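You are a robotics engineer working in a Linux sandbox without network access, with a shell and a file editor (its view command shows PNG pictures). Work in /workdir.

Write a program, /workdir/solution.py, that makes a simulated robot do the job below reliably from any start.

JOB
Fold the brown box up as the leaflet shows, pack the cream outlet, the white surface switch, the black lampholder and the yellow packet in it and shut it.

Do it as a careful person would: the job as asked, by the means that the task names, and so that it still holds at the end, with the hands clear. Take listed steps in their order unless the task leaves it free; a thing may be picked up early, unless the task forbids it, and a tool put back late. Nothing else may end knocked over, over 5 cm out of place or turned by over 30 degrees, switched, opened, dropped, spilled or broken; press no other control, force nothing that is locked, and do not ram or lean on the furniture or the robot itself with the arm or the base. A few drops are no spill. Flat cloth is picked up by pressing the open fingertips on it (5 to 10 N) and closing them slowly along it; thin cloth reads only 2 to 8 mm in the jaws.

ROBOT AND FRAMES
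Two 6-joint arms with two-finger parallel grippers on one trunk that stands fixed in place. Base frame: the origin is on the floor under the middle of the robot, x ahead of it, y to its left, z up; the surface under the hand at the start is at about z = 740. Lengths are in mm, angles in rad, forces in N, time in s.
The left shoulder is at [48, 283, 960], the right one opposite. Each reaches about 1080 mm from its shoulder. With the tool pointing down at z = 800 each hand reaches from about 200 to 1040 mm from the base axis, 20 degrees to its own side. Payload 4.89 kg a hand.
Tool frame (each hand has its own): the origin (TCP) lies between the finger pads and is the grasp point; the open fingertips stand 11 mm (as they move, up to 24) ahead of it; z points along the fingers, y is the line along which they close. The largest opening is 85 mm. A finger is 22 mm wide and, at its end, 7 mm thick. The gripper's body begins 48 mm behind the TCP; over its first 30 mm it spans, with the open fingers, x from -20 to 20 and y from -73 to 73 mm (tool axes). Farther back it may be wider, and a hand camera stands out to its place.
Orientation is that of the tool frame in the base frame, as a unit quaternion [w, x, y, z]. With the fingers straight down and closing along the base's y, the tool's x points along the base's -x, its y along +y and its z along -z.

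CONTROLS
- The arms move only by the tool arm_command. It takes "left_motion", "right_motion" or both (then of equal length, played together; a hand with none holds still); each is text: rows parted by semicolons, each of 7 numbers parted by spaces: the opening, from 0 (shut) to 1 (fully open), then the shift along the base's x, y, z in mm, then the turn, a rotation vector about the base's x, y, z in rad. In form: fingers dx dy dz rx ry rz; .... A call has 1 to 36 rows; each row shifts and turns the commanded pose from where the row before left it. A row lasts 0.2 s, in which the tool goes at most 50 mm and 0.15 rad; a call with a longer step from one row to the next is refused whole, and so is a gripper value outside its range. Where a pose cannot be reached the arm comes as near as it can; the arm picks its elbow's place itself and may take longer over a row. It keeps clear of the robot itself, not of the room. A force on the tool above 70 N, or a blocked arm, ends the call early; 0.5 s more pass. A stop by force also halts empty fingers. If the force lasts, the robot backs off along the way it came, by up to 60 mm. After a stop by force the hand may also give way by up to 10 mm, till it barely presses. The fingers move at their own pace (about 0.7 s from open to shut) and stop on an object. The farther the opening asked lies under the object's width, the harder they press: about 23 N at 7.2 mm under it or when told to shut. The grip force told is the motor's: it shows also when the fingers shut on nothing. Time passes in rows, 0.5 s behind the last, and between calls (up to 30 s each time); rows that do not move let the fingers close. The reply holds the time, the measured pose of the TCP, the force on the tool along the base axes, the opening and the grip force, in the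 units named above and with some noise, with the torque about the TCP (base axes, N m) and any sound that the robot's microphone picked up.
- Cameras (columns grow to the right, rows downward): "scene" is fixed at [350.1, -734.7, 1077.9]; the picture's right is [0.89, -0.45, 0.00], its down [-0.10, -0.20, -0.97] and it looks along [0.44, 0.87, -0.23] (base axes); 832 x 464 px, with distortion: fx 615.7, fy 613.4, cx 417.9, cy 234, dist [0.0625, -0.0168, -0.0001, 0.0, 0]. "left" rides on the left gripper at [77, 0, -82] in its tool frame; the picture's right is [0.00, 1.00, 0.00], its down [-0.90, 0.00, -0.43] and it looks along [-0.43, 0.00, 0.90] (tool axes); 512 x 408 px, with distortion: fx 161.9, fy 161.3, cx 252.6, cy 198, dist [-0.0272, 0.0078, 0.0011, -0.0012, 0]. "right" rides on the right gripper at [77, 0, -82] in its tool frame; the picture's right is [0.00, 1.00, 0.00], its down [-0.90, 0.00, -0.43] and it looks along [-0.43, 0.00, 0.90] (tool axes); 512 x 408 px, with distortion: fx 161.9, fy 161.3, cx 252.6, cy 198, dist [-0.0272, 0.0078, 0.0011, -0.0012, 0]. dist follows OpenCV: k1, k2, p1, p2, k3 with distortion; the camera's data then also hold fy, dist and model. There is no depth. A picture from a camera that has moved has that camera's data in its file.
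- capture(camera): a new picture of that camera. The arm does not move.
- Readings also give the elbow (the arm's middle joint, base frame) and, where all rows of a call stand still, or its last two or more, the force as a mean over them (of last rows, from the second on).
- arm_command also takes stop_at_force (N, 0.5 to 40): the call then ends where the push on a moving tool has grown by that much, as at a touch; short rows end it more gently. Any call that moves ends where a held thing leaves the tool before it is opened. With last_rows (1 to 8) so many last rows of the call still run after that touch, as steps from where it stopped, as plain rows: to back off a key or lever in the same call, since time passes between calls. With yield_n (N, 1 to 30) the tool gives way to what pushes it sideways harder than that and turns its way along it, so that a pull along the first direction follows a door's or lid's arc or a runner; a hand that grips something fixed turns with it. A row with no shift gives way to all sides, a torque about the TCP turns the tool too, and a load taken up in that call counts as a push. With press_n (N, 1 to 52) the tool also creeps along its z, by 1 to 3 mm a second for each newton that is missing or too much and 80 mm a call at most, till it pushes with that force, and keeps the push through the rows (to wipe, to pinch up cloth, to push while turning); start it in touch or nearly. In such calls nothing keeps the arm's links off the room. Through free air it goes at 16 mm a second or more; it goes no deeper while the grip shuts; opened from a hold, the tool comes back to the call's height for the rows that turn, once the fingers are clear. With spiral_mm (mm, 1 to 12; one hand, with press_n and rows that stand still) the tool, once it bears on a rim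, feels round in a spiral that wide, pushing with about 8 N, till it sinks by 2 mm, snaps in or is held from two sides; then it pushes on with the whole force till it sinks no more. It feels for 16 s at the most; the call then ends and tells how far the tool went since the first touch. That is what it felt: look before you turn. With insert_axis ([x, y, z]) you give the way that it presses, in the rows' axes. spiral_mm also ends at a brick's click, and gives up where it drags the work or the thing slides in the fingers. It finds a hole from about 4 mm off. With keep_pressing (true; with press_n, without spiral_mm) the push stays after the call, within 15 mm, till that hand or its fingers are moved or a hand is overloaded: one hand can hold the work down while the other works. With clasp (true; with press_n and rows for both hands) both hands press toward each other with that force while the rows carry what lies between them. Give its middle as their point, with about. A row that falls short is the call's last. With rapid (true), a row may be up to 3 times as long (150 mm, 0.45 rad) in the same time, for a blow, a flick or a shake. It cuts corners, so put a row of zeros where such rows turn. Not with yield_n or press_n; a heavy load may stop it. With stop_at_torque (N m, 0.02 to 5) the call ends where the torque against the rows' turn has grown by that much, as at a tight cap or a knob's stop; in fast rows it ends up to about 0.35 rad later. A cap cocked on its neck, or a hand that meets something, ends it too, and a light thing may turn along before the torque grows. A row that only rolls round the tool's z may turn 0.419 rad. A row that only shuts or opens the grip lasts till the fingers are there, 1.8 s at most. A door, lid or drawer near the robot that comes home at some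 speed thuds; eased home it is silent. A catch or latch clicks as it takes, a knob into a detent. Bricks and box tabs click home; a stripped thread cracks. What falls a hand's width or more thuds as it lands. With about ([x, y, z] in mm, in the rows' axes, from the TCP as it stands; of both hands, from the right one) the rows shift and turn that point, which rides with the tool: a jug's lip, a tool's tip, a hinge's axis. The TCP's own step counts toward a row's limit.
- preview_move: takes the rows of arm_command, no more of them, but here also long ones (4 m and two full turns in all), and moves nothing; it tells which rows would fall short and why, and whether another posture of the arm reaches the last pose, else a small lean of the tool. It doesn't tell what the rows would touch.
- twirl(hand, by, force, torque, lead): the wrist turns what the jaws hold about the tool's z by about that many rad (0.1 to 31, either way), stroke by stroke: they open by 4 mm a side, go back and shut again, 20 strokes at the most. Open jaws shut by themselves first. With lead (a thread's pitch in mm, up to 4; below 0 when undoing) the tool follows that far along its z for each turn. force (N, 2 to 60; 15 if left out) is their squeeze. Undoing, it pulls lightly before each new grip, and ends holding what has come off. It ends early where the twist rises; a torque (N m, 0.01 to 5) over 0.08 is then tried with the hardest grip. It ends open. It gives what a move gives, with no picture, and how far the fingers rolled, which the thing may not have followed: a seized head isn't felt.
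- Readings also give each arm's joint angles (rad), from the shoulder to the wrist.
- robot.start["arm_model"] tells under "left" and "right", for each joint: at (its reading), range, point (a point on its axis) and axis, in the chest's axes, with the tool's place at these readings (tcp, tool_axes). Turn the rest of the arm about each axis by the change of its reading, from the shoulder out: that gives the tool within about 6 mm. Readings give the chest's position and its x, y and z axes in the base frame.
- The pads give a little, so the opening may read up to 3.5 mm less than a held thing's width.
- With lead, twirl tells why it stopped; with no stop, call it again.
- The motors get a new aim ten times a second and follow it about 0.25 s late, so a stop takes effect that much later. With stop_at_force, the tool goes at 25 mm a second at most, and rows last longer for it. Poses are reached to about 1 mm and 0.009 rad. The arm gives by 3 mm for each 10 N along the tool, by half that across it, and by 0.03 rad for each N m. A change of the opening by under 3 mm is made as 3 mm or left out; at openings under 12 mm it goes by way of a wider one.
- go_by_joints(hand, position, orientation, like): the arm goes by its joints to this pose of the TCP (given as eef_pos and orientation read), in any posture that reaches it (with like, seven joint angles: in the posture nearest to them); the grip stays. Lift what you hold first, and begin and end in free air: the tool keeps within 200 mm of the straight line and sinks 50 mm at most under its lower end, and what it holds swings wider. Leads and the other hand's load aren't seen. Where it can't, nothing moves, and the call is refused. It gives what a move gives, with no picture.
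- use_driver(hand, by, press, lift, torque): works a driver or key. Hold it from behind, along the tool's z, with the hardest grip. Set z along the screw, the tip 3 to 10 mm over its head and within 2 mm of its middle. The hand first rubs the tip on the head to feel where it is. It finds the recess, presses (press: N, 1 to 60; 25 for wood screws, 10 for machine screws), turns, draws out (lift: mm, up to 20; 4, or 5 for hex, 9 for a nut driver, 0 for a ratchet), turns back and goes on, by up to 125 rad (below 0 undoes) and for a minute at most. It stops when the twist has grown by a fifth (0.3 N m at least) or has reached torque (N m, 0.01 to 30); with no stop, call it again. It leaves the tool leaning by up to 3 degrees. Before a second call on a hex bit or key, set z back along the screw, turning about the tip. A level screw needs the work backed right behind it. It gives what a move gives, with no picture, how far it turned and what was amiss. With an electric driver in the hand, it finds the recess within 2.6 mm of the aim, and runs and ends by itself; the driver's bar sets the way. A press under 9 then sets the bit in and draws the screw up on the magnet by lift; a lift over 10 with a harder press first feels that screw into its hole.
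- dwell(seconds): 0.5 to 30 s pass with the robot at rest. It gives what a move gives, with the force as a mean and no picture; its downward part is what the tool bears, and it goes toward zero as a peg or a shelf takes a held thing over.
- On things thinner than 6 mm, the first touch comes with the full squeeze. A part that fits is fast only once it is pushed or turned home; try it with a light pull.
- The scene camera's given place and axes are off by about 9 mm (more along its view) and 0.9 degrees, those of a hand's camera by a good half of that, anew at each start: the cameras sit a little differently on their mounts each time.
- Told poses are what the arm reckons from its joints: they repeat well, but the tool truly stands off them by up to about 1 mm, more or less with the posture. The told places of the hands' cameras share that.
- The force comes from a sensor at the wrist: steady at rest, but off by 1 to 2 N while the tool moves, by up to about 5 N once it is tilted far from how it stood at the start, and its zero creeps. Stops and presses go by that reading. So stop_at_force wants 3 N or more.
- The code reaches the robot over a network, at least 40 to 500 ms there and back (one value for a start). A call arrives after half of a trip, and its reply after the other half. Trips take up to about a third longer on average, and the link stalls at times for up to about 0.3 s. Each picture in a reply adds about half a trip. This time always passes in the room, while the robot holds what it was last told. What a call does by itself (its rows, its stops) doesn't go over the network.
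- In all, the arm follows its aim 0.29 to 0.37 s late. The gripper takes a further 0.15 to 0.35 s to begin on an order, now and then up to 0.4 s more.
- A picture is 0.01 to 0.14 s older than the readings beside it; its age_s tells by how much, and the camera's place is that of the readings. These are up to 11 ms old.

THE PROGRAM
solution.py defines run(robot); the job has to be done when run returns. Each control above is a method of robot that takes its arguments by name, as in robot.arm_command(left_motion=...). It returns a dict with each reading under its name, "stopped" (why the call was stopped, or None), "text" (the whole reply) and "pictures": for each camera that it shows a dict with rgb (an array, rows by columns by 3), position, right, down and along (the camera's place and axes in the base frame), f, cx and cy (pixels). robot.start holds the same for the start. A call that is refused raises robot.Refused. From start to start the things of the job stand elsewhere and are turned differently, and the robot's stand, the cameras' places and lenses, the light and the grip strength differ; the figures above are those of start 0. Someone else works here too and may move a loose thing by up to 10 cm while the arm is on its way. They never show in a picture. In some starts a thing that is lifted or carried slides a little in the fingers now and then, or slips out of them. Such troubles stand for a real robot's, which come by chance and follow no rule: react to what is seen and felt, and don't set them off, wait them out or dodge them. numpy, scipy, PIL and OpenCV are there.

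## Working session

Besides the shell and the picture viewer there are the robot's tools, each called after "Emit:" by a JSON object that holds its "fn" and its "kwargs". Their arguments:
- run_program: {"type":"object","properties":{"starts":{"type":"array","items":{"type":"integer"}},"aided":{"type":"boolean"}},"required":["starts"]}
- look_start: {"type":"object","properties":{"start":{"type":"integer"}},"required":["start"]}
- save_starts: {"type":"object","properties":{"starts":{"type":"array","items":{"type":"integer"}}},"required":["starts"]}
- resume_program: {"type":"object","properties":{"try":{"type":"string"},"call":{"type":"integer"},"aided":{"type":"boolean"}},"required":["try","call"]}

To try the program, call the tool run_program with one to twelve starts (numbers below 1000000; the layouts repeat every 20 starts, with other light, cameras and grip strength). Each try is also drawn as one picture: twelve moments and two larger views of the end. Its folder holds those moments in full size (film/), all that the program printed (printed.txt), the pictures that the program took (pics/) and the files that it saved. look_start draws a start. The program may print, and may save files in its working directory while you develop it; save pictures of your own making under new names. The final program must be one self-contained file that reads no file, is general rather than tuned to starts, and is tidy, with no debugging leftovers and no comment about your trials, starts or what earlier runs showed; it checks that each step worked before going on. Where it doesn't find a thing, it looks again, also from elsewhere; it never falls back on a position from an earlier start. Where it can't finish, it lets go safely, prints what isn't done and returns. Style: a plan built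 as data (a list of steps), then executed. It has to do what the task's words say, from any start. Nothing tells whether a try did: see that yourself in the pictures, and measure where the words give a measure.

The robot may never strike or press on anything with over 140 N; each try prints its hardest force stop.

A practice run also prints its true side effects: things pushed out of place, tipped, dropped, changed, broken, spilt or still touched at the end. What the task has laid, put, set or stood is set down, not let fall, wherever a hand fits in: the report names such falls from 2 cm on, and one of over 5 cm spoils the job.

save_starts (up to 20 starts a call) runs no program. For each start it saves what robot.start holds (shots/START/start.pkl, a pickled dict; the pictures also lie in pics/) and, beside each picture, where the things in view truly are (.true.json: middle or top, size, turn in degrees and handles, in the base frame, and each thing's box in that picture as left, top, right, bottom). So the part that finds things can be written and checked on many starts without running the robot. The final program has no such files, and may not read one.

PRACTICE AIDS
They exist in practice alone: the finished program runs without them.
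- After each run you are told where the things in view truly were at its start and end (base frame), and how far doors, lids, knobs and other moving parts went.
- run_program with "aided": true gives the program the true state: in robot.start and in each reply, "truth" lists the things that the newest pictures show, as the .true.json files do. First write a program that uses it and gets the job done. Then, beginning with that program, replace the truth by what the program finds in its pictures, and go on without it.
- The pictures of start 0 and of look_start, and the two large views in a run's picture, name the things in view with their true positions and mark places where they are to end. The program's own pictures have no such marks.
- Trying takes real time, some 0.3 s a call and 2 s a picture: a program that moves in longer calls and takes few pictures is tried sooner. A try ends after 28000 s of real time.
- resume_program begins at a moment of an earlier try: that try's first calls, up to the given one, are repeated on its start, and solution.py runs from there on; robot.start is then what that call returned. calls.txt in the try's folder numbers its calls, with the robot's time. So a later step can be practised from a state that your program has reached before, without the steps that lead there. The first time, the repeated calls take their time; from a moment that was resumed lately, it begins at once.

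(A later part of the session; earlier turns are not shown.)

View /workdir/my/end.png

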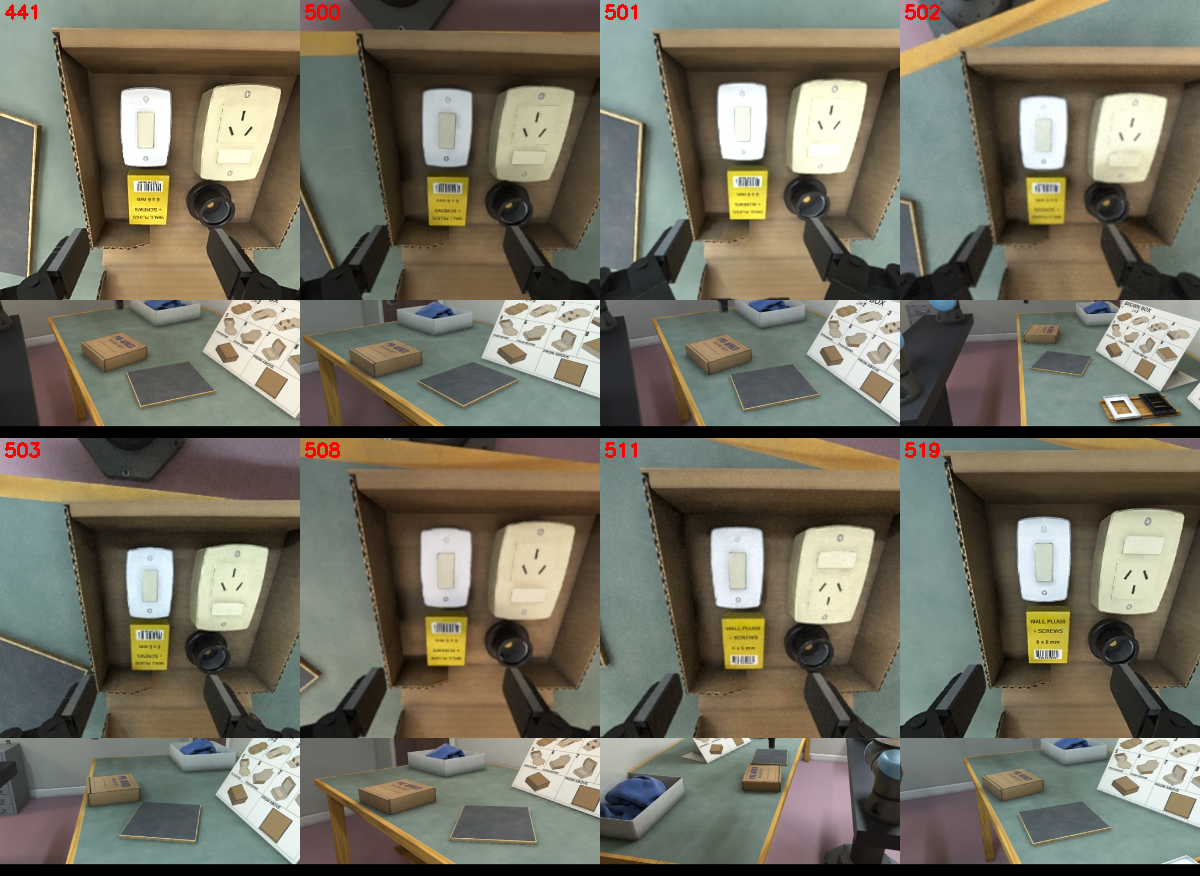

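Emit:
{"fn": "run_program", "kwargs": {"starts": [504,505,506,507,509,510,512,513,514,515,516,517]}}

```text
start 504: the program ran to its end; ended at 1609 s after 721 calls; force stops 0; side effects: none; picture: runs/089_start504/film.png
truly, at the start (base frame, mm): brown box middle [496.0, 105.0, 741.0], turned -93.0 degrees; cream outlet middle [559.0, -236.0, 765.0], turned -136.0 degrees; brown box inside top [497.0, 105.0, 743.0], turned -93.0 degrees; white surface switch middle [493.0, -299.0, 763.0], turned -136.0 degrees; black lampholder middle [486.0, -160.0, 766.0], turned -136.0 degrees; yellow packet middle [420.0, -224.0, 761.0], turned -136.0 degrees; brown box back wall middle [602.0, 99.0, 741.0], turned to -0.0 degrees (shut 90.0, open 0.0); brown box left side middle [503.0, 221.0, 741.0], turned to 0.0 degrees (shut 90.0, open 0.0); brown box left back ear middle [608.0, 215.0, 741.0], turned to 0.0 degrees (shut 90.0, open 0.0); brown box right side middle [488.0, -11.0, 741.0], turned to 0.0 degrees (shut 90.0, open 0.0); brown box right back ear middle [594.0, -17.0, 741.0], turned to 0.0 degrees (shut 90.0, open 0.0); brown box front wall middle [389.0, 112.0, 741.0], turned to -0.0 degrees (shut 90.0, open 0.0); brown box lid middle [702.0, 93.0, 741.0], turned to -0.0 degrees (shut 90.0, open 0.0); brown box left lid wing middle [712.0, 198.0, 741.0], turned to 0.0 degrees (shut 90.0, open 0.0); brown box left front ear middle [395.0, 228.0, 741.0], turned to -0.0 degrees (shut 90.0, open 0.0); brown box wall top middle [362.0, 113.0, 741.0], turned to -0.0 degrees (shut 90.0, open 0.0)
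truly, at the end (base frame, mm): brown box middle [439.0, 40.0, 741.0], turned -72.0 degrees; cream outlet middle [405.0, 64.0, 758.0], turned -72.0 degrees; brown box inside top [441.0, 41.0, 743.0], turned -72.0 degrees; white surface switch middle [422.0, -4.0, 756.0], turned -72.0 degrees; black lampholder middle [473.0, 83.0, 759.0], turned -54.0 degrees; yellow packet middle [420.0, -224.0, 761.0], turned -136.0 degrees; brown box lid flap middle [644.0, 105.0, 903.0], turned to 66.9 degrees (shut 90.0, open 0.0); brown box left lid wing middle [566.0, 172.0, 843.0], turned to 89.4 degrees (shut 90.0, open 0.0); brown box lid middle [603.0, 92.0, 828.0], turned to 10.0 degrees (shut 90.0, open 0.0); brown box right lid wing middle [618.0, 7.0, 843.0], turned to 94.1 degrees (shut 90.0, open 0.0); brown box left back ear middle [495.0, 125.0, 766.0], turned to 88.6 degrees (shut 90.0, open 0.0); brown box wall top middle [364.0, 17.0, 791.0], turned to 84.8 degrees (shut 90.0, open 0.0); brown box left side middle [412.0, 128.0, 766.0], turned to 88.9 degrees (shut 90.0, open 0.0); brown box back wall middle [536.0, 71.0, 757.0], turned to 37.7 degrees (shut 90.0, open 0.0); brown box right back ear middle [534.0, 3.0, 766.0], turned to 87.8 degrees (shut 90.0, open 0.0); brown box inner wall middle [368.0, 18.0, 767.0], turned to 94.3 degrees (shut 90.0, open 0.0)
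truly, parts that move: brown box back wall turns from 90 (shut) to 0 (open) degrees: -0 at the start, -0 to 82 on the way, 37.7 at the end; brown box left side turns from 90 (shut) to 0 (open) degrees: 0 at the start, 0 to 132.6 on the way, 88.9 at the end; brown box left back ear turns from 90 (shut) to 0 (open) degrees: 0 at the start, 0 to 156.2 on the way, 88.6 at the end; brown box right side turns from 90 (shut) to 0 (open) degrees: 0 at the start, 0 to 134 on the way, 88.9 at the end; brown box right back ear turns from 90 (shut) to 0 (open) degrees: 0 at the start, 0 to 154.7 on the way, 87.8 at the end; brown box front wall turns from 90 (shut) to 0 (open) degrees: -0 at the start, -0 to 92.1 on the way, 89.4 at the end; brown box lid turns from 90 (shut) to 0 (open) degrees: -0 at the start, -0 to 59 on the way, 10 at the end; brown box left lid wing turns from 90 (shut) to 0 (open) degrees: 0 at the start, 0 to 155.7 on the way, 89.4 at the end
done: raise the right side
done: raise the left side
done: turn in the left ears
done: turn in the right ears
done: raise the front wall
done: roll in the inner wall
done: raise the back wall
done: lay the lid down
done: fold the flap
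done: fold the left wing
done: fold the right wing
done: stand the lid up
done: pack the cream outlet
done: pack the white surface switch
stopped: 5 attempts to pack the black lampholder have failed
not done: pack the black lampholder, pack the yellow packet, shut the lid

start 505: the program ran to its end; ended at 1456 s after 687 calls; force stops 0; side effects: none; picture: runs/089_start505/film.png
truly, at the start (base frame, mm): brown box middle [547.0, 238.0, 741.0], turned -92.0 degrees; cream outlet middle [583.0, -134.0, 765.0], turned 99.0 degrees; brown box inside top [549.0, 238.0, 743.0], turned -92.0 degrees; white surface switch middle [568.0, -44.0, 763.0], turned 99.0 degrees; black lampholder middle [686.0, -118.0, 766.0], turned 99.0 degrees; yellow packet middle [672.0, -27.0, 761.0], turned 99.0 degrees; brown box left lid wing middle [762.0, 335.0, 741.0], turned to 0.0 degrees (shut 90.0, open 0.0); brown box left back ear middle [657.0, 350.0, 741.0], turned to 0.0 degrees (shut 90.0, open 0.0); small black board middle [625.0, -82.0, 745.0], turned 99.0 degrees; brown box lid middle [754.0, 229.0, 741.0], turned to -0.0 degrees (shut 90.0, open 0.0); brown box back wall middle [653.0, 234.0, 741.0], turned to -0.0 degrees (shut 90.0, open 0.0); card box leaflet middle [869.0, -185.0, 873.0], turned -88.0 degrees; brown box lid flap middle [850.0, 225.0, 741.0], turned to -0.0 degrees (shut 90.0, open 0.0); brown box left side middle [552.0, 354.0, 741.0], turned to 0.0 degrees (shut 90.0, open 0.0); brown box right lid wing middle [753.0, 124.0, 741.0], turned to 0.0 degrees (shut 90.0, open 0.0); brown box right back ear middle [648.0, 118.0, 741.0], turned to 0.0 degrees (shut 90.0, open 0.0)
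truly, at the end (base frame, mm): brown box middle [503.0, 161.0, 741.0], turned -80.0 degrees; brown box right lid wing middle [522.0, 77.0, 771.0], turned to 92.0 degrees (shut 90.0, open 0.0); brown box left lid wing middle [492.0, 248.0, 771.0], turned to 89.9 degrees (shut 90.0, open 0.0); brown box right side middle [519.0, 71.0, 766.0], turned to 89.2 degrees (shut 90.0, open 0.0); brown box left side middle [487.0, 252.0, 766.0], turned to 89.2 degrees (shut 90.0, open 0.0); brown box wall top middle [426.0, 148.0, 791.0], turned to 88.8 degrees (shut 90.0, open 0.0); brown box lid middle [510.0, 162.0, 790.0], turned to 92.3 degrees (shut 90.0, open 0.0); brown box lid flap middle [434.0, 149.0, 770.0], turned to 87.4 degrees (shut 90.0, open 0.0); brown box front wall middle [422.0, 147.0, 766.0], turned to 89.4 degrees (shut 90.0, open 0.0); small black board middle [625.0, -82.0, 745.0], turned 99.0 degrees; brown box back wall middle [584.0, 175.0, 766.0], turned to 87.9 degrees (shut 90.0, open 0.0)
truly, parts that move: brown box left lid wing turns from 90 (shut) to 0 (open) degrees: 0 at the start, 0 to 155.9 on the way, 89.9 at the end; brown box left back ear turns from 90 (shut) to 0 (open) degrees: 0 at the start, 0 to 155.8 on the way, 89.4 at the end; brown box lid turns from 90 (shut) to 0 (open) degrees: -0 at the start, -0.1 to 92.3 on the way, 92.3 at the end; brown box back wall turns from 90 (shut) to 0 (open) degrees: -0 at the start, -0 to 90.5 on the way, 87.9 at the end; brown box lid flap turns from 90 (shut) to 0 (open) degrees: -0 at the start, -1.4 to 113.7 on the way, 87.4 at the end; brown box left side turns from 90 (shut) to 0 (open) degrees: 0 at the start, 0 to 134.1 on the way, 89.2 at the end; brown box right lid wing turns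 from 90 (shut) to 0 (open) degrees: 0 at the start, 0 to 154 on the way, 92 at the end; brown box right back ear turns from 90 (shut) to 0 (open) degrees: 0 at the start, 0 to 155.5 on the way, 89.4 at the end
done: raise the right side
done: raise the left side
done: turn in the left ears
done: turn in the right ears
done: raise the front wall
done: roll in the inner wall
done: raise the back wall
done: lay the lid down
done: fold the flap
done: fold the left wing
done: fold the right wing
done: stand the lid up
done: pack the cream outlet
done: pack the white surface switch
done: pack the black lampholder
done: pack the yellow packet
done: shut the lid

start 506: the program ran to its end; ended at 1546 s after 668 calls; force stops 0; side effects: none; picture: runs/089_start506/film.png
truly, at the start (base frame, mm): brown box middle [572.0, 191.0, 741.0], turned -83.0 degrees; cream outlet middle [442.0, -70.0, 765.0], turned 24.0 degrees; brown box inside top [574.0, 191.0, 743.0], turned -83.0 degrees; white surface switch middle [526.0, -33.0, 763.0], turned 24.0 degrees; black lampholder middle [484.0, -166.0, 766.0], turned 24.0 degrees; yellow packet middle [568.0, -129.0, 761.0], turned 24.0 degrees; small black board middle [503.0, -98.0, 745.0], turned 24.0 degrees; card box leaflet middle [789.0, -197.0, 873.0], turned -85.0 degrees; brown box left back ear middle [664.0, 318.0, 741.0], turned to 0.0 degrees (shut 90.0, open 0.0); brown box left side middle [559.0, 306.0, 741.0], turned to 0.0 degrees (shut 90.0, open 0.0); brown box left lid wing middle [769.0, 321.0, 741.0], turned to 0.0 degrees (shut 90.0, open 0.0); brown box back wall middle [678.0, 203.0, 741.0], turned to -0.0 degrees (shut 90.0, open 0.0); brown box right front ear middle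 [479.0, 63.0, 741.0], turned to -0.0 degrees (shut 90.0, open 0.0); brown box lid middle [778.0, 215.0, 741.0], turned to -0.0 degrees (shut 90.0, open 0.0); brown box left front ear middle [452.0, 293.0, 741.0], turned to -0.0 degrees (shut 90.0, open 0.0); brown box right side middle [586.0, 75.0, 741.0], turned to 0.0 degrees (shut 90.0, open 0.0)
truly, at the end (base frame, mm): brown box middle [547.0, 247.0, 741.0], turned -104.0 degrees; brown box right lid wing middle [529.0, 163.0, 771.0], turned to 92.1 degrees (shut 90.0, open 0.0); brown box left lid wing middle [570.0, 331.0, 771.0], turned to 89.7 degrees (shut 90.0, open 0.0); brown box right side middle [526.0, 158.0, 766.0], turned to 89.2 degrees (shut 90.0, open 0.0); brown box left side middle [569.0, 337.0, 766.0], turned to 89.2 degrees (shut 90.0, open 0.0); brown box wall top middle [471.0, 266.0, 791.0], turned to 87.4 degrees (shut 90.0, open 0.0); brown box lid middle [552.0, 246.0, 790.0], turned to 90.4 degrees (shut 90.0, open 0.0); brown box lid flap middle [478.0, 264.0, 770.0], turned to 89.7 degrees (shut 90.0, open 0.0); brown box inner wall middle [475.0, 265.0, 767.0], turned to 91.8 degrees (shut 90.0, open 0.0); brown box front wall middle [468.0, 267.0, 766.0], turned to 89.4 degrees (shut 90.0, open 0.0); brown box back wall middle [627.0, 228.0, 766.0], turned to 89.7 degrees (shut 90.0, open 0.0); small black board middle [503.0, -98.0, 745.0], turned 24.0 degrees; blue work t-shirt middle [873.0, 524.0, 790.0], its own corners (two of the hem, then the upper outer ends) [[972.0, 481.0, 746.0], [940.0, 499.0, 745.0], [971.0, 564.0, 774.0], [970.0, 549.0, 748.0]], the middle of its top edge [815.0, 546.0, 822.0], 12% lying open; grey wash crate middle [870.0, 530.0, 785.0], turned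 -90.0 degrees
truly, parts that move: brown box left back ear turns from 90 (shut) to 0 (open) degrees: 0 at the start, 0 to 156.9 on the way, 89.6 at the end; brown box left side turns from 90 (shut) to 0 (open) degrees: 0 at the start, 0 to 134.1 on the way, 89.2 at the end; brown box left lid wing turns from 90 (shut) to 0 (open) degrees: 0 at the start, 0 to 156.6 on the way, 89.7 at the end; brown box back wall turns from 90 (shut) to 0 (open) degrees: -0 at the start, -0 to 90.5 on the way, 89.7 at the end; brown box right front ear turns from 90 (shut) to 0 (open) degrees: -0 at the start, -0 to 156.2 on the way, 89.6 at the end; brown box lid turns from 90 (shut) to 0 (open) degrees: -0 at the start, -0 to 90.4 on the way, 90.4 at the end; brown box left front ear turns from 90 (shut) to 0 (open) degrees: -0 at the start, -0 to 155.8 on the way, 89.6 at the end; brown box right side turns from 90 (shut) to 0 (open) degrees: 0 at the start, 0 to 133.2 on the way, 89.2 at the end
done: raise the right side
done: raise the left side
done: turn in the left ears
done: turn in the right ears
done: raise the front wall
done: roll in the inner wall
done: raise the back wall
done: lay the lid down
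done: fold the flap
done: fold the left wing
done: fold the right wing
done: stand the lid up
done: pack the cream outlet
done: pack the white surface switch
done: pack the black lampholder
done: pack the yellow packet
done: shut the lid

start 507: the program ran to its end; ended at 1410 s after 662 calls; force stops 0; side effects: none; picture: runs/089_start507/film.png
truly, at the start (base frame, mm): brown box middle [503.0, 207.0, 741.0], turned -81.0 degrees; cream outlet middle [558.0, -167.0, 765.0], turned -159.0 degrees; brown box inside top [505.0, 207.0, 743.0], turned -81.0 degrees; white surface switch middle [472.0, -200.0, 763.0], turned -159.0 degrees; black lampholder middle [521.0, -69.0, 766.0], turned -159.0 degrees; yellow packet middle [435.0, -102.0, 761.0], turned -159.0 degrees; brown box back wall middle [608.0, 223.0, 741.0], turned to -0.0 degrees (shut 90.0, open 0.0); brown box right side middle [521.0, 92.0, 741.0], turned to 0.0 degrees (shut 90.0, open 0.0); small black board middle [499.0, -137.0, 745.0], turned -159.0 degrees; brown box right back ear middle [626.0, 109.0, 741.0], turned to 0.0 degrees (shut 90.0, open 0.0); brown box front wall middle [398.0, 190.0, 741.0], turned to -0.0 degrees (shut 90.0, open 0.0); brown box left side middle [485.0, 321.0, 741.0], turned to 0.0 degrees (shut 90.0, open 0.0); card box leaflet middle [824.0, -172.0, 873.0], turned -100.0 degrees; brown box wall top middle [371.0, 185.0, 741.0], turned to -0.0 degrees (shut 90.0, open 0.0); brown box right front ear middle [415.0, 75.0, 741.0], turned to -0.0 degrees (shut 90.0, open 0.0); brown box left back ear middle [589.0, 338.0, 741.0], turned to 0.0 degrees (shut 90.0, open 0.0)
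truly, at the end (base frame, mm): brown box middle [454.0, 150.0, 741.0], turned -75.0 degrees; brown box left lid wing middle [434.0, 234.0, 771.0], turned to 90.1 degrees (shut 90.0, open 0.0); brown box right lid wing middle [478.0, 68.0, 771.0], turned to 93.8 degrees (shut 90.0, open 0.0); brown box left side middle [430.0, 239.0, 766.0], turned to 89.2 degrees (shut 90.0, open 0.0); brown box right side middle [478.0, 61.0, 766.0], turned to 89.2 degrees (shut 90.0, open 0.0); brown box wall top middle [378.0, 130.0, 791.0], turned to 89.0 degrees (shut 90.0, open 0.0); brown box lid middle [459.0, 151.0, 790.0], turned to 90.4 degrees (shut 90.0, open 0.0); brown box lid flap middle [385.0, 131.0, 770.0], turned to 89.6 degrees (shut 90.0, open 0.0); brown box left back ear middle [513.0, 232.0, 766.0], turned to 89.6 degrees (shut 90.0, open 0.0); brown box inner wall middle [382.0, 131.0, 767.0], turned to 90.2 degrees (shut 90.0, open 0.0); brown box front wall middle [375.0, 129.0, 766.0], turned to 89.4 degrees (shut 90.0, open 0.0); small black board middle [499.0, -137.0, 745.0], turned -159.0 degrees; brown box back wall middle [533.0, 171.0, 766.0], turned to 89.7 degrees (shut 90.0, open 0.0); card box leaflet middle [824.0, -172.0, 873.0], turned -100.0 degrees
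truly, parts that move: brown box back wall turns from 90 (shut) to 0 (open) degrees: -0 at the start, -0 to 90.5 on the way, 89.7 at the end; brown box right side turns from 90 (shut) to 0 (open) degrees: 0 at the start, 0 to 133.2 on the way, 89.2 at the end; brown box right back ear turns from 90 (shut) to 0 (open) degrees: 0 at the start, 0 to 156.3 on the way, 89.6 at the end; brown box front wall turns from 90 (shut) to 0 (open) degrees: -0 at the start, -0 to 92.1 on the way, 89.4 at the end; brown box left side turns from 90 (shut) to 0 (open) degrees: 0 at the start, 0 to 134.4 on the way, 89.2 at the end; brown box wall top turns from 90 (shut) to 0 (open) degrees: -0 at the start, -0 to 97.2 on the way, 89 at the end; brown box right front ear turns from 90 (shut) to 0 (open) degrees: -0 at the start, -0 to 157.3 on the way, 89.6 at the end; brown box left back ear turns from 90 (shut) to 0 (open) degrees: 0 at the start, -0.4 to 156.9 on the way, 89.6 at the end
done: raise the right side
done: raise the left side
done: turn in the left ears
done: turn in the right ears
done: raise the front wall
done: roll in the inner wall
done: raise the back wall
done: lay the lid down
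done: fold the flap
done: fold the left wing
done: fold the right wing
done: stand the lid up
done: pack the cream outlet
done: pack the white surface switch
done: pack the black lampholder
done: pack the yellow packet
done: shut the lid

start 509: the program ran to its end; ended at 1420 s after 679 calls; force stops 0; side effects: none; picture: runs/089_start509/film.png
truly, at the start (base frame, mm): brown box middle [683.0, 151.0, 741.0], turned -120.0 degrees; cream outlet middle [712.0, -235.0, 765.0], turned 168.0 degrees; brown box inside top [685.0, 150.0, 743.0], turned -120.0 degrees; white surface switch middle [622.0, -216.0, 763.0], turned 168.0 degrees; black lampholder middle [734.0, -132.0, 766.0], turned 168.0 degrees; yellow packet middle [644.0, -113.0, 761.0], turned 168.0 degrees; small black board middle [678.0, -177.0, 745.0], turned 168.0 degrees; brown box front wall middle [591.0, 204.0, 741.0], turned to -0.0 degrees (shut 90.0, open 0.0); card box leaflet middle [974.0, -299.0, 873.0], turned -98.0 degrees; brown box wall top middle [567.0, 218.0, 741.0], turned to -0.0 degrees (shut 90.0, open 0.0); brown box inner wall middle [543.0, 231.0, 741.0], turned to -0.0 degrees (shut 90.0, open 0.0); brown box right front ear middle [532.0, 104.0, 741.0], turned to -0.0 degrees (shut 90.0, open 0.0); brown box right side middle [625.0, 50.0, 741.0], turned to 0.0 degrees (shut 90.0, open 0.0); brown box left front ear middle [648.0, 305.0, 741.0], turned to -0.0 degrees (shut 90.0, open 0.0); white face plate middle [740.0, -595.0, 757.0], turned -90.0 degrees; brown box left side middle [741.0, 251.0, 741.0], turned to 0.0 degrees (shut 90.0, open 0.0)
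truly, at the end (base frame, mm): brown box middle [546.0, 82.0, 741.0], turned -81.0 degrees; brown box right lid wing middle [562.0, -3.0, 772.0], turned to 92.3 degrees (shut 90.0, open 0.0); brown box left lid wing middle [535.0, 169.0, 771.0], turned to 89.7 degrees (shut 90.0, open 0.0); brown box right side middle [561.0, -9.0, 766.0], turned to 89.2 degrees (shut 90.0, open 0.0); brown box left side middle [532.0, 173.0, 766.0], turned to 89.2 degrees (shut 90.0, open 0.0); brown box wall top middle [469.0, 70.0, 791.0], turned to 88.9 degrees (shut 90.0, open 0.0); brown box lid middle [552.0, 83.0, 790.0], turned to 90.5 degrees (shut 90.0, open 0.0); brown box lid flap middle [476.0, 71.0, 770.0], turned to 89.6 degrees (shut 90.0, open 0.0); brown box left back ear middle [614.0, 158.0, 766.0], turned to 89.6 degrees (shut 90.0, open 0.0); brown box inner wall middle [473.0, 71.0, 767.0], turned to 90.2 degrees (shut 90.0, open 0.0); brown box front wall middle [466.0, 69.0, 766.0], turned to 89.4 degrees (shut 90.0, open 0.0); brown box back wall middle [627.0, 95.0, 766.0], turned to 89.6 degrees (shut 90.0, open 0.0); small black board middle [678.0, -177.0, 745.0], turned 168.0 degrees
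truly, parts that move: brown box front wall turns from 90 (shut) to 0 (open) degrees: -0 at the start, -0 to 92.3 on the way, 89.4 at the end; brown box wall top turns from 90 (shut) to 0 (open) degrees: -0 at the start, -0 to 97.4 on the way, 88.9 at the end; brown box inner wall turns from 90 (shut) to 0 (open) degrees: -0 at the start, -0 to 108.7 on the way, 90.2 at the end; brown box right front ear turns from 90 (shut) to 0 (open) degrees: -0 at the start, -0 to 156.9 on the way, 89.6 at the end; brown box right side turns from 90 (shut) to 0 (open) degrees: 0 at the start, 0 to 131.8 on the way, 89.2 at the end; brown box left front ear turns from 90 (shut) to 0 (open) degrees: -0 at the start, -0 to 155.1 on the way, 89.6 at the end; brown box left side turns from 90 (shut) to 0 (open) degrees: 0 at the start, 0 to 133.7 on the way, 89.2 at the end; brown box back wall turns from 90 (shut) to 0 (open) degrees: -0 at the start, -0 to 90.5 on the way, 89.6 at the end
done: raise the right side
done: raise the left side
done: turn in the left ears
done: turn in the right ears
done: raise the front wall
done: roll in the inner wall
done: raise the back wall
done: lay the lid down
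done: fold the flap
done: fold the left wing
done: fold the right wing
done: stand the lid up
done: pack the cream outlet
the white surface switch has slipped out of the jaws
pack the white surface switch: the white surface switch is not in the jaws
done: pack the white surface switch
done: pack the black lampholder
done: pack the yellow packet
done: shut the lid

start 510: the program ran to its end; ended at 1480 s after 665 calls; force stops 0; side effects: none; picture: runs/089_start510/film.png
truly, at the start (base frame, mm): brown box middle [678.0, 210.0, 741.0], turned -88.0 degrees; cream outlet middle [756.0, -18.0, 765.0], turned -80.0 degrees; brown box inside top [679.0, 210.0, 743.0], turned -88.0 degrees; white surface switch middle [773.0, -109.0, 763.0], turned -80.0 degrees; black lampholder middle [653.0, -37.0, 766.0], turned -80.0 degrees; yellow packet middle [669.0, -127.0, 761.0], turned -80.0 degrees; brown box left front ear middle [565.0, 321.0, 741.0], turned to -0.0 degrees (shut 90.0, open 0.0); brown box inner wall middle [516.0, 203.0, 741.0], turned to -0.0 degrees (shut 90.0, open 0.0); brown box wall top middle [544.0, 204.0, 741.0], turned to -0.0 degrees (shut 90.0, open 0.0); brown box front wall middle [572.0, 206.0, 741.0], turned to -0.0 degrees (shut 90.0, open 0.0); white face plate middle [790.0, -495.0, 757.0], turned -90.0 degrees; brown box left side middle [673.0, 326.0, 741.0], turned to 0.0 degrees (shut 90.0, open 0.0); small black board middle [715.0, -71.0, 745.0], turned -80.0 degrees; brown box right front ear middle [575.0, 90.0, 741.0], turned to -0.0 degrees (shut 90.0, open 0.0); black module frame middle [910.0, -495.0, 761.0], turned -90.0 degrees; brown box left back ear middle [778.0, 330.0, 741.0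], turned to 0.0 degrees (shut 90.0, open 0.0)
truly, at the end (base frame, mm): brown box middle [593.0, 202.0, 741.0], turned -86.0 degrees; brown box left lid wing middle [589.0, 289.0, 772.0], turned to 89.9 degrees (shut 90.0, open 0.0); brown box right lid wing middle [601.0, 115.0, 772.0], turned to 89.5 degrees (shut 90.0, open 0.0); brown box left side middle [587.0, 294.0, 766.0], turned to 89.2 degrees (shut 90.0, open 0.0); brown box right side middle [599.0, 110.0, 766.0], turned to 89.2 degrees (shut 90.0, open 0.0); brown box wall top middle [514.0, 197.0, 791.0], turned to 88.9 degrees (shut 90.0, open 0.0); brown box lid middle [598.0, 202.0, 790.0], turned to 90.8 degrees (shut 90.0, open 0.0); brown box lid flap middle [522.0, 197.0, 770.0], turned to 89.2 degrees (shut 90.0, open 0.0); brown box front wall middle [511.0, 196.0, 766.0], turned to 89.4 degrees (shut 90.0, open 0.0); brown box back wall middle [674.0, 207.0, 766.0], turned to 89.2 degrees (shut 90.0, open 0.0); small black board middle [715.0, -71.0, 745.0], turned -80.0 degrees
truly, parts that move: brown box left front ear turns from 90 (shut) to 0 (open) degrees: -0 at the start, -0 to 156.7 on the way, 89.6 at the end; brown box inner wall turns from 90 (shut) to 0 (open) degrees: -0 at the start, -0.4 to 108.5 on the way, 90.3 at the end; brown box wall top turns from 90 (shut) to 0 (open) degrees: -0 at the start, -0 to 96.7 on the way, 88.9 at the end; brown box front wall turns from 90 (shut) to 0 (open) degrees: -0 at the start, -0 to 92.3 on the way, 89.4 at the end; brown box left side turns from 90 (shut) to 0 (open) degrees: 0 at the start, 0 to 131.7 on the way, 89.2 at the end; brown box right front ear turns from 90 (shut) to 0 (open) degrees: -0 at the start, -0 to 156.2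 on the way, 89.6 at the end; brown box left back ear turns from 90 (shut) to 0 (open) degrees: 0 at the start, 0 to 156.1 on the way, 89.5 at the end; brown box back wall turns from 90 (shut) to 0 (open) degrees: -0 at the start, -0 to 90.5 on the way, 89.2 at the end
done: raise the right side
done: raise the left side
done: turn in the left ears
done: turn in the right ears
done: raise the front wall
done: roll in the inner wall
done: raise the back wall
done: lay the lid down
done: fold the flap
done: fold the left wing
done: fold the right wing
done: stand the lid up
done: pack the cream outlet
done: pack the white surface switch
done: pack the black lampholder
done: pack the yellow packet
done: shut the lid

start 512: the program ran to its end; ended at 1366 s after 623 calls; force stops 0; side effects: none; picture: runs/089_start512/film.png
truly, at the start (base frame, mm): brown box middle [548.0, 36.0, 741.0], turned -91.0 degrees; cream outlet middle [510.0, -324.0, 765.0], turned 80.0 degrees; brown box inside top [550.0, 36.0, 743.0], turned -91.0 degrees; white surface switch middle [526.0, -234.0, 763.0], turned 80.0 degrees; black lampholder middle [613.0, -343.0, 766.0], turned 80.0 degrees; yellow packet middle [629.0, -252.0, 761.0], turned 80.0 degrees; brown box left side middle [551.0, 152.0, 741.0], turned to 0.0 degrees (shut 90.0, open 0.0); brown box back wall middle [654.0, 33.0, 741.0], turned to -0.0 degrees (shut 90.0, open 0.0); brown box front wall middle [442.0, 39.0, 741.0], turned to -0.0 degrees (shut 90.0, open 0.0); brown box left back ear middle [657.0, 149.0, 741.0], turned to 0.0 degrees (shut 90.0, open 0.0); brown box left front ear middle [444.0, 155.0, 741.0], turned to -0.0 degrees (shut 90.0, open 0.0); brown box wall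 top middle [414.0, 39.0, 741.0], turned to -0.0 degrees (shut 90.0, open 0.0); brown box right side middle [545.0, -80.0, 741.0], turned to 0.0 degrees (shut 90.0, open 0.0); brown box inner wall middle [387.0, 40.0, 741.0], turned to -0.0 degrees (shut 90.0, open 0.0); small black board middle [567.0, -289.0, 745.0], turned 80.0 degrees; brown box right back ear middle [651.0, -83.0, 741.0], turned to 0.0 degrees (shut 90.0, open 0.0)
truly, at the end (base frame, mm): brown box middle [494.0, 35.0, 741.0], turned -82.0 degrees; brown box left lid wing middle [483.0, 122.0, 771.0], turned to 89.2 degrees (shut 90.0, open 0.0); brown box right lid wing middle [508.0, -49.0, 771.0], turned to 93.7 degrees (shut 90.0, open 0.0); brown box left side middle [480.0, 126.0, 766.0], turned to 89.2 degrees (shut 90.0, open 0.0); brown box right side middle [507.0, -56.0, 766.0], turned to 89.2 degrees (shut 90.0, open 0.0); brown box wall top middle [416.0, 24.0, 791.0], turned to 89.2 degrees (shut 90.0, open 0.0); brown box lid middle [499.0, 36.0, 790.0], turned to 90.3 degrees (shut 90.0, open 0.0); brown box lid flap middle [423.0, 25.0, 770.0], turned to 89.8 degrees (shut 90.0, open 0.0); brown box inner wall middle [420.0, 24.0, 766.0], turned to 89.9 degrees (shut 90.0, open 0.0); brown box front wall middle [413.0, 23.0, 766.0], turned to 89.4 degrees (shut 90.0, open 0.0); brown box back wall middle [575.0, 47.0, 766.0], turned to 89.9 degrees (shut 90.0, open 0.0); small black board middle [567.0, -289.0, 745.0], turned 80.0 degrees
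truly, parts that move: brown box left side turns from 90 (shut) to 0 (open) degrees: 0 at the start, 0 to 134.3 on the way, 89.2 at the end; brown box back wall turns from 90 (shut) to 0 (open) degrees: -0 at the start, -0 to 90.5 on the way, 89.9 at the end; brown box front wall turns from 90 (shut) to 0 (open) degrees: -0 at the start, -0 to 92 on the way, 89.4 at the end; brown box left back ear turns from 90 (shut) to 0 (open) degrees: 0 at the start, -0.3 to 157.3 on the way, 89.6 at the end; brown box left front ear turns from 90 (shut) to 0 (open) degrees: -0 at the start, -0.4 to 156.1 on the way, 89.6 at the end; brown box wall top turns from 90 (shut) to 0 (open) degrees: -0 at the start, -0 to 97.3 on the way, 89.2 at the end; brown box right side turns from 90 (shut) to 0 (open) degrees: 0 at the start, 0 to 134.3 on the way, 89.2 at the end; brown box inner wall turns from 90 (shut) to 0 (open) degrees: -0 at the start, -0 to 108.1 on the way, 89.9 at the end
done: raise the right side
done: raise the left side
done: turn in the left ears
done: turn in the right ears
done: raise the front wall
done: roll in the inner wall
done: raise the back wall
done: lay the lid down
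done: fold the flap
done: fold the left wing
done: fold the right wing
done: stand the lid up
done: pack the cream outlet
done: pack the white surface switch
done: pack the black lampholder
done: pack the yellow packet
done: shut the lid

start 513: the program ran to its end; ended at 1639 s after 645 calls; force stops 0; side effects: none; picture: runs/089_start513/film.png
truly, at the start (base frame, mm): brown box middle [641.0, 284.0, 741.0], turned -97.0 degrees; cream outlet middle [687.0, -113.0, 765.0], turned 178.0 degrees; brown box inside top [643.0, 284.0, 743.0], turned -97.0 degrees; white surface switch middle [595.0, -110.0, 763.0], turned 178.0 degrees; black lampholder middle [691.0, -8.0, 766.0], turned 178.0 degrees; yellow packet middle [599.0, -6.0, 761.0], turned 178.0 degrees; small black board middle [644.0, -62.0, 745.0], turned 178.0 degrees; brown box left side middle [656.0, 400.0, 741.0], turned to 0.0 degrees (shut 90.0, open 0.0); brown box left front ear middle [550.0, 413.0, 741.0], turned to -0.0 degrees (shut 90.0, open 0.0); brown box left back ear middle [761.0, 386.0, 741.0], turned to 0.0 degrees (shut 90.0, open 0.0); brown box front wall middle [536.0, 298.0, 741.0], turned to -0.0 degrees (shut 90.0, open 0.0); brown box wall top middle [508.0, 302.0, 741.0], turned to -0.0 degrees (shut 90.0, open 0.0); brown box back wall middle [747.0, 271.0, 741.0], turned to -0.0 degrees (shut 90.0, open 0.0); brown box inner wall middle [481.0, 305.0, 741.0], turned to -0.0 degrees (shut 90.0, open 0.0); brown box right side middle [626.0, 169.0, 741.0], turned to 0.0 degrees (shut 90.0, open 0.0); brown box left lid wing middle [864.0, 362.0, 741.0], turned to 0.0 degrees (shut 90.0, open 0.0)
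truly, at the end (base frame, mm): brown box middle [548.0, 222.0, 741.0], turned -87.0 degrees; brown box left lid wing middle [546.0, 309.0, 771.0], turned to 89.5 degrees (shut 90.0, open 0.0); brown box right lid wing middle [554.0, 135.0, 771.0], turned to 91.4 degrees (shut 90.0, open 0.0); brown box left side middle [544.0, 314.0, 766.0], turned to 89.2 degrees (shut 90.0, open 0.0); brown box right side middle [552.0, 130.0, 766.0], turned to 89.2 degrees (shut 90.0, open 0.0); brown box wall top middle [469.0, 218.0, 791.0], turned to 89.0 degrees (shut 90.0, open 0.0); brown box lid middle [553.0, 222.0, 790.0], turned to 90.8 degrees (shut 90.0, open 0.0); brown box lid flap middle [477.0, 219.0, 770.0], turned to 89.2 degrees (shut 90.0, open 0.0); brown box front wall middle [466.0, 218.0, 766.0], turned to 89.4 degrees (shut 90.0, open 0.0); brown box back wall middle [630.0, 225.0, 766.0], turned to 89.3 degrees (shut 90.0, open 0.0); small black board middle [644.0, -62.0, 745.0], turned 178.0 degrees
truly, parts that move: brown box left side turns from 90 (shut) to 0 (open) degrees: 0 at the start, 0 to 133.6 on the way, 89.2 at the end; brown box left front ear turns from 90 (shut) to 0 (open) degrees: -0 at the start, -0 to 154.1 on the way, 89.6 at the end; brown box left back ear turns from 90 (shut) to 0 (open) degrees: 0 at the start, 0 to 157.7 on the way, 89.5 at the end; brown box front wall turns from 90 (shut) to 0 (open) degrees: -0 at the start, -0 to 92.2 on the way, 89.4 at the end; brown box wall top turns from 90 (shut) to 0 (open) degrees: -0 at the start, -0.7 to 97.2 on the way, 89 at the end; brown box back wall turns from 90 (shut) to 0 (open) degrees: -0 at the start, -0 to 90.5 on the way, 89.3 at the end; brown box inner wall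 turns from 90 (shut) to 0 (open) degrees: -0 at the start, -0.5 to 108.4 on the way, 90.1 at the end; brown box right side turns from 90 (shut) to 0 (open) degrees: 0 at the start, 0 to 132 on the way, 89.2 at the end
done: raise the right side
done: raise the left side
done: turn in the left ears
done: turn in the right ears
done: raise the front wall
done: roll in the inner wall
done: raise the back wall
done: lay the lid down
done: fold the flap
done: fold the left wing
done: fold the right wing
done: stand the lid up
done: pack the cream outlet
done: pack the white surface switch
done: pack the black lampholder
done: pack the yellow packet
done: shut the lid

start 514: the program ran to its end; ended at 1483 s after 675 calls; force stops 0; side effects: none; picture: runs/089_start514/film.png
truly, at the start (base frame, mm): brown box middle [462.0, 131.0, 741.0], turned -102.0 degrees; cream outlet middle [492.0, -157.0, 765.0], turned -17.0 degrees; brown box inside top [464.0, 131.0, 743.0], turned -102.0 degrees; white surface switch middle [581.0, -183.0, 763.0], turned -17.0 degrees; black lampholder middle [463.0, -257.0, 766.0], turned -17.0 degrees; yellow packet middle [551.0, -284.0, 761.0], turned -17.0 degrees; small black board middle [521.0, -217.0, 745.0], turned -17.0 degrees; card box leaflet middle [822.0, -241.0, 873.0], turned -86.0 degrees; brown box back wall middle [566.0, 109.0, 741.0], turned to -0.0 degrees (shut 90.0, open 0.0); brown box right back ear middle [541.0, -4.0, 741.0], turned to 0.0 degrees (shut 90.0, open 0.0); brown box lid middle [665.0, 88.0, 741.0], turned to -0.0 degrees (shut 90.0, open 0.0); brown box left back ear middle [590.0, 222.0, 741.0], turned to 0.0 degrees (shut 90.0, open 0.0); brown box right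 side middle [438.0, 17.0, 741.0], turned to 0.0 degrees (shut 90.0, open 0.0); brown box right lid wing middle [645.0, -17.0, 741.0], turned to 0.0 degrees (shut 90.0, open 0.0); brown box left side middle [486.0, 245.0, 741.0], turned to 0.0 degrees (shut 90.0, open 0.0); brown box left lid wing middle [690.0, 190.0, 741.0], turned to 0.0 degrees (shut 90.0, open 0.0)
truly, at the end (base frame, mm): brown box middle [436.0, 46.0, 741.0], turned -72.0 degrees; brown box left lid wing middle [411.0, 130.0, 771.0], turned to 90.2 degrees (shut 90.0, open 0.0); brown box right lid wing middle [466.0, -35.0, 771.0], turned to 92.5 degrees (shut 90.0, open 0.0); brown box left side middle [407.0, 133.0, 766.0], turned to 89.2 degrees (shut 90.0, open 0.0); brown box right side middle [465.0, -41.0, 766.0], turned to 89.2 degrees (shut 90.0, open 0.0); brown box wall top middle [362.0, 21.0, 791.0], turned to 89.5 degrees (shut 90.0, open 0.0); brown box lid middle [442.0, 48.0, 790.0], turned to 90.9 degrees (shut 90.0, open 0.0); brown box lid flap middle [369.0, 24.0, 770.0], turned to 89.1 degrees (shut 90.0, open 0.0); brown box front wall middle [359.0, 20.0, 766.0], turned to 89.4 degrees (shut 90.0, open 0.0); small black board middle [521.0, -217.0, 745.0], turned -17.0 degrees; brown box back wall middle [514.0, 72.0, 766.0], turned to 89.3 degrees (shut 90.0, open 0.0); card box leaflet middle [822.0, -241.0, 873.0], turned -86.0 degrees
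truly, parts that move: brown box back wall turns from 90 (shut) to 0 (open) degrees: -0 at the start, -0 to 90.5 on the way, 89.3 at the end; brown box right back ear turns from 90 (shut) to 0 (open) degrees: 0 at the start, 0 to 156.4 on the way, 89.5 at the end; brown box lid turns from 90 (shut) to 0 (open) degrees: -0 at the start, -0 to 90.9 on the way, 90.9 at the end; brown box left back ear turns from 90 (shut) to 0 (open) degrees: 0 at the start, -1 to 156.5 on the way, 89.5 at the end; brown box right side turns from 90 (shut) to 0 (open) degrees: 0 at the start, 0 to 134 on the way, 89.2 at the end; brown box right lid wing turns from 90 (shut) to 0 (open) degrees: 0 at the start, 0 to 154.8 on the way, 92.5 at the end; brown box left side turns from 90 (shut) to 0 (open) degrees: 0 at the start, 0 to 134.8 on the way, 89.2 at the end; brown box left lid wing turns from 90 (shut) to 0 (open) degrees: 0 at the start, 0 to 156.3 on the way, 90.2 at the end
done: raise the right side
done: raise the left side
done: turn in the left ears
done: turn in the right ears
done: raise the front wall
done: roll in the inner wall
done: raise the back wall
done: lay the lid down
done: fold the flap
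done: fold the left wing
done: fold the right wing
done: stand the lid up
done: pack the cream outlet
done: pack the white surface switch
done: pack the black lampholder
the yellow packet has slipped out of the jaws
done: pack the yellow packet
done: shut the lid

start 515: the program ran to its end; ended at 1697 s after 664 calls; force stops 0; side effects: none; picture: runs/089_start515/film.png
truly, at the start (base frame, mm): brown box middle [674.0, 127.0, 741.0], turned -117.0 degrees; cream outlet middle [730.0, -135.0, 765.0], turned -90.0 degrees; brown box inside top [676.0, 126.0, 743.0], turned -117.0 degrees; white surface switch middle [730.0, -227.0, 763.0], turned -90.0 degrees; black lampholder middle [625.0, -135.0, 766.0], turned -90.0 degrees; yellow packet middle [625.0, -227.0, 761.0], turned -90.0 degrees; brown box wall top middle [555.0, 188.0, 741.0], turned to -0.0 degrees (shut 90.0, open 0.0); brown box inner wall middle [530.0, 201.0, 741.0], turned to -0.0 degrees (shut 90.0, open 0.0); brown box front wall middle [580.0, 176.0, 741.0], turned to -0.0 degrees (shut 90.0, open 0.0); brown box right front ear middle [526.0, 73.0, 741.0], turned to -0.0 degrees (shut 90.0, open 0.0); small black board middle [680.0, -180.0, 745.0], turned -90.0 degrees; white face plate middle [790.0, -595.0, 757.0], turned -90.0 degrees; brown box left front ear middle [631.0, 279.0, 741.0], turned to -0.0 degrees (shut 90.0, open 0.0); brown box right side middle [621.0, 24.0, 741.0], turned to 0.0 degrees (shut 90.0, open 0.0); brown box left side middle [727.0, 231.0, 741.0], turned to 0.0 degrees (shut 90.0, open 0.0); brown box back wall middle [769.0, 79.0, 741.0], turned to -0.0 degrees (shut 90.0, open 0.0)
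truly, at the end (base frame, mm): brown box middle [598.0, 72.0, 741.0], turned -84.0 degrees; brown box right lid wing middle [610.0, -13.0, 772.0], turned to 93.2 degrees (shut 90.0, open 0.0); brown box left lid wing middle [591.0, 159.0, 772.0], turned to 89.6 degrees (shut 90.0, open 0.0); brown box right side middle [608.0, -19.0, 766.0], turned to 89.2 degrees (shut 90.0, open 0.0); brown box left side middle [589.0, 163.0, 766.0], turned to 89.2 degrees (shut 90.0, open 0.0); brown box wall top middle [520.0, 64.0, 791.0], turned to 88.9 degrees (shut 90.0, open 0.0); brown box lid middle [604.0, 73.0, 791.0], turned to 90.2 degrees (shut 90.0, open 0.0); brown box lid flap middle [528.0, 64.0, 771.0], turned to 89.9 degrees (shut 90.0, open 0.0); brown box front wall middle [517.0, 63.0, 766.0], turned to 89.4 degrees (shut 90.0, open 0.0); small black board middle [680.0, -180.0, 745.0], turned -90.0 degrees; brown box back wall middle [680.0, 81.0, 766.0], turned to 89.8 degrees (shut 90.0, open 0.0)
truly, parts that move: brown box wall top turns from 90 (shut) to 0 (open) degrees: -0 at the start, -0 to 97.4 on the way, 88.9 at the end; brown box inner wall turns from 90 (shut) to 0 (open) degrees: -0 at the start, -0 to 108.4 on the way, 90.3 at the end; brown box front wall turns from 90 (shut) to 0 (open) degrees: -0 at the start, -0 to 92.1 on the way, 89.4 at the end; brown box right front ear turns from 90 (shut) to 0 (open) degrees: -0 at the start, -0 to 155.6 on the way, 89.6 at the end; brown box left front ear turns from 90 (shut) to 0 (open) degrees: -0 at the start, -0.2 to 156.1 on the way, 89.6 at the end; brown box right side turns from 90 (shut) to 0 (open) degrees: 0 at the start, 0 to 132.3 on the way, 89.2 at the end; brown box left side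 turns from 90 (shut) to 0 (open) degrees: 0 at the start, 0 to 134.2 on the way, 89.2 at the end; brown box back wall turns from 90 (shut) to 0 (open) degrees: -0 at the start, -0 to 90.5 on the way, 89.8 at the end
done: raise the right side
done: raise the left side
done: turn in the left ears
done: turn in the right ears
done: raise the front wall
done: roll in the inner wall
done: raise the back wall
done: lay the lid down
done: fold the flap
done: fold the left wing
done: fold the right wing
done: stand the lid up
done: pack the cream outlet
done: pack the white surface switch
done: pack the black lampholder
done: pack the yellow packet
done: shut the lid

start 516: the program ran to its end; ended at 1732 s after 807 calls; force stops 1, the hardest at 70 N; side effects: none; picture: runs/089_start516/film.png
truly, at the start (base frame, mm): brown box middle [526.0, 266.0, 741.0], turned -98.0 degrees; cream outlet middle [453.0, -52.0, 765.0], turned 86.0 degrees; brown box inside top [528.0, 266.0, 743.0], turned -98.0 degrees; white surface switch middle [459.0, 39.0, 763.0], turned 86.0 degrees; black lampholder middle [557.0, -60.0, 766.0], turned 86.0 degrees; yellow packet middle [564.0, 32.0, 761.0], turned 86.0 degrees; card box leaflet middle [753.0, -126.0, 873.0], turned -96.0 degrees; brown box left side middle [543.0, 381.0, 741.0], turned to 0.0 degrees (shut 90.0, open 0.0); brown box left back ear middle [647.0, 365.0, 741.0], turned to 0.0 degrees (shut 90.0, open 0.0); brown box left front ear middle [436.0, 396.0, 741.0], turned to -0.0 degrees (shut 90.0, open 0.0); brown box back wall middle [631.0, 251.0, 741.0], turned to -0.0 degrees (shut 90.0, open 0.0); black module frame middle [710.0, -445.0, 761.0], turned -90.0 degrees;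 brown box front wall middle [421.0, 281.0, 741.0], turned to -0.0 degrees (shut 90.0, open 0.0); brown box wall top middle [393.0, 285.0, 741.0], turned to -0.0 degrees (shut 90.0, open 0.0); white face plate middle [590.0, -445.0, 757.0], turned -90.0 degrees; brown box left lid wing middle [749.0, 340.0, 741.0], turned to 0.0 degrees (shut 90.0, open 0.0)
truly, at the end (base frame, mm): brown box middle [543.0, 279.0, 741.0], turned -102.0 degrees; brown box left lid wing middle [564.0, 364.0, 771.0], turned to 89.6 degrees (shut 90.0, open 0.0); brown box right lid wing middle [527.0, 194.0, 771.0], turned to 91.9 degrees (shut 90.0, open 0.0); brown box left side middle [563.0, 369.0, 766.0], turned to 89.2 degrees (shut 90.0, open 0.0); brown box right side middle [523.0, 190.0, 766.0], turned to 89.2 degrees (shut 90.0, open 0.0); brown box wall top middle [467.0, 296.0, 791.0], turned to 85.7 degrees (shut 90.0, open 0.0); brown box lid middle [549.0, 278.0, 790.0], turned to 90.6 degrees (shut 90.0, open 0.0); brown box lid flap middle [474.0, 295.0, 770.0], turned to 89.4 degrees (shut 90.0, open 0.0); brown box inner wall middle [470.0, 295.0, 767.0], turned to 93.4 degrees (shut 90.0, open 0.0); brown box front wall middle [463.0, 297.0, 766.0], turned to 89.4 degrees (shut 90.0, open 0.0); small black board middle [506.0, -11.0, 745.0], turned 86.0 degrees; brown box back wall middle [623.0, 262.0, 766.0], turned to 89.5 degrees (shut 90.0, open 0.0); blue work t-shirt middle [823.0, 574.0, 790.0], its own corners (two of the hem, then the upper outer ends) [[922.0, 531.0, 746.0], [890.0, 549.0, 745.0], [921.0, 614.0, 774.0], [920.0, 599.0, 748.0]], the middle of its top edge [765.0, 596.0, 822.0], 12% lying open; grey wash crate middle [820.0, 580.0, 785.0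], turned -90.0 degrees; card box leaflet middle [753.0, -126.0, 873.0], turned -96.0 degrees
truly, parts that move: brown box left side turns from 90 (shut) to 0 (open) degrees: 0 at the start, 0 to 134.8 on the way, 89.2 at the end; brown box left back ear turns from 90 (shut) to 0 (open) degrees: 0 at the start, -1.1 to 154.7 on the way, 89.6 at the end; brown box left front ear turns from 90 (shut) to 0 (open) degrees: -0 at the start, -1.1 to 154.4 on the way, 89.6 at the end; brown box back wall turns from 90 (shut) to 0 (open) degrees: -0 at the start, -0 to 90.5 on the way, 89.5 at the end; brown box front wall turns from 90 (shut) to 0 (open) degrees: -0 at the start, -0 to 92.1 on the way, 89.4 at the end; brown box wall top turns from 90 (shut) to 0 (open) degrees: -0 at the start, -0 to 87 on the way, 85.7 at the end; brown box left lid wing turns from 90 (shut) to 0 (open) degrees: 0 at the start, 0 to 157.3 on the way, 89.6 at the end; brown box inner wall turns from 90 (shut) to 0 (open) degrees: -0 at the start, -0 to 108.7 on the way, 93.4 at the end
done: raise the right side
done: raise the left side
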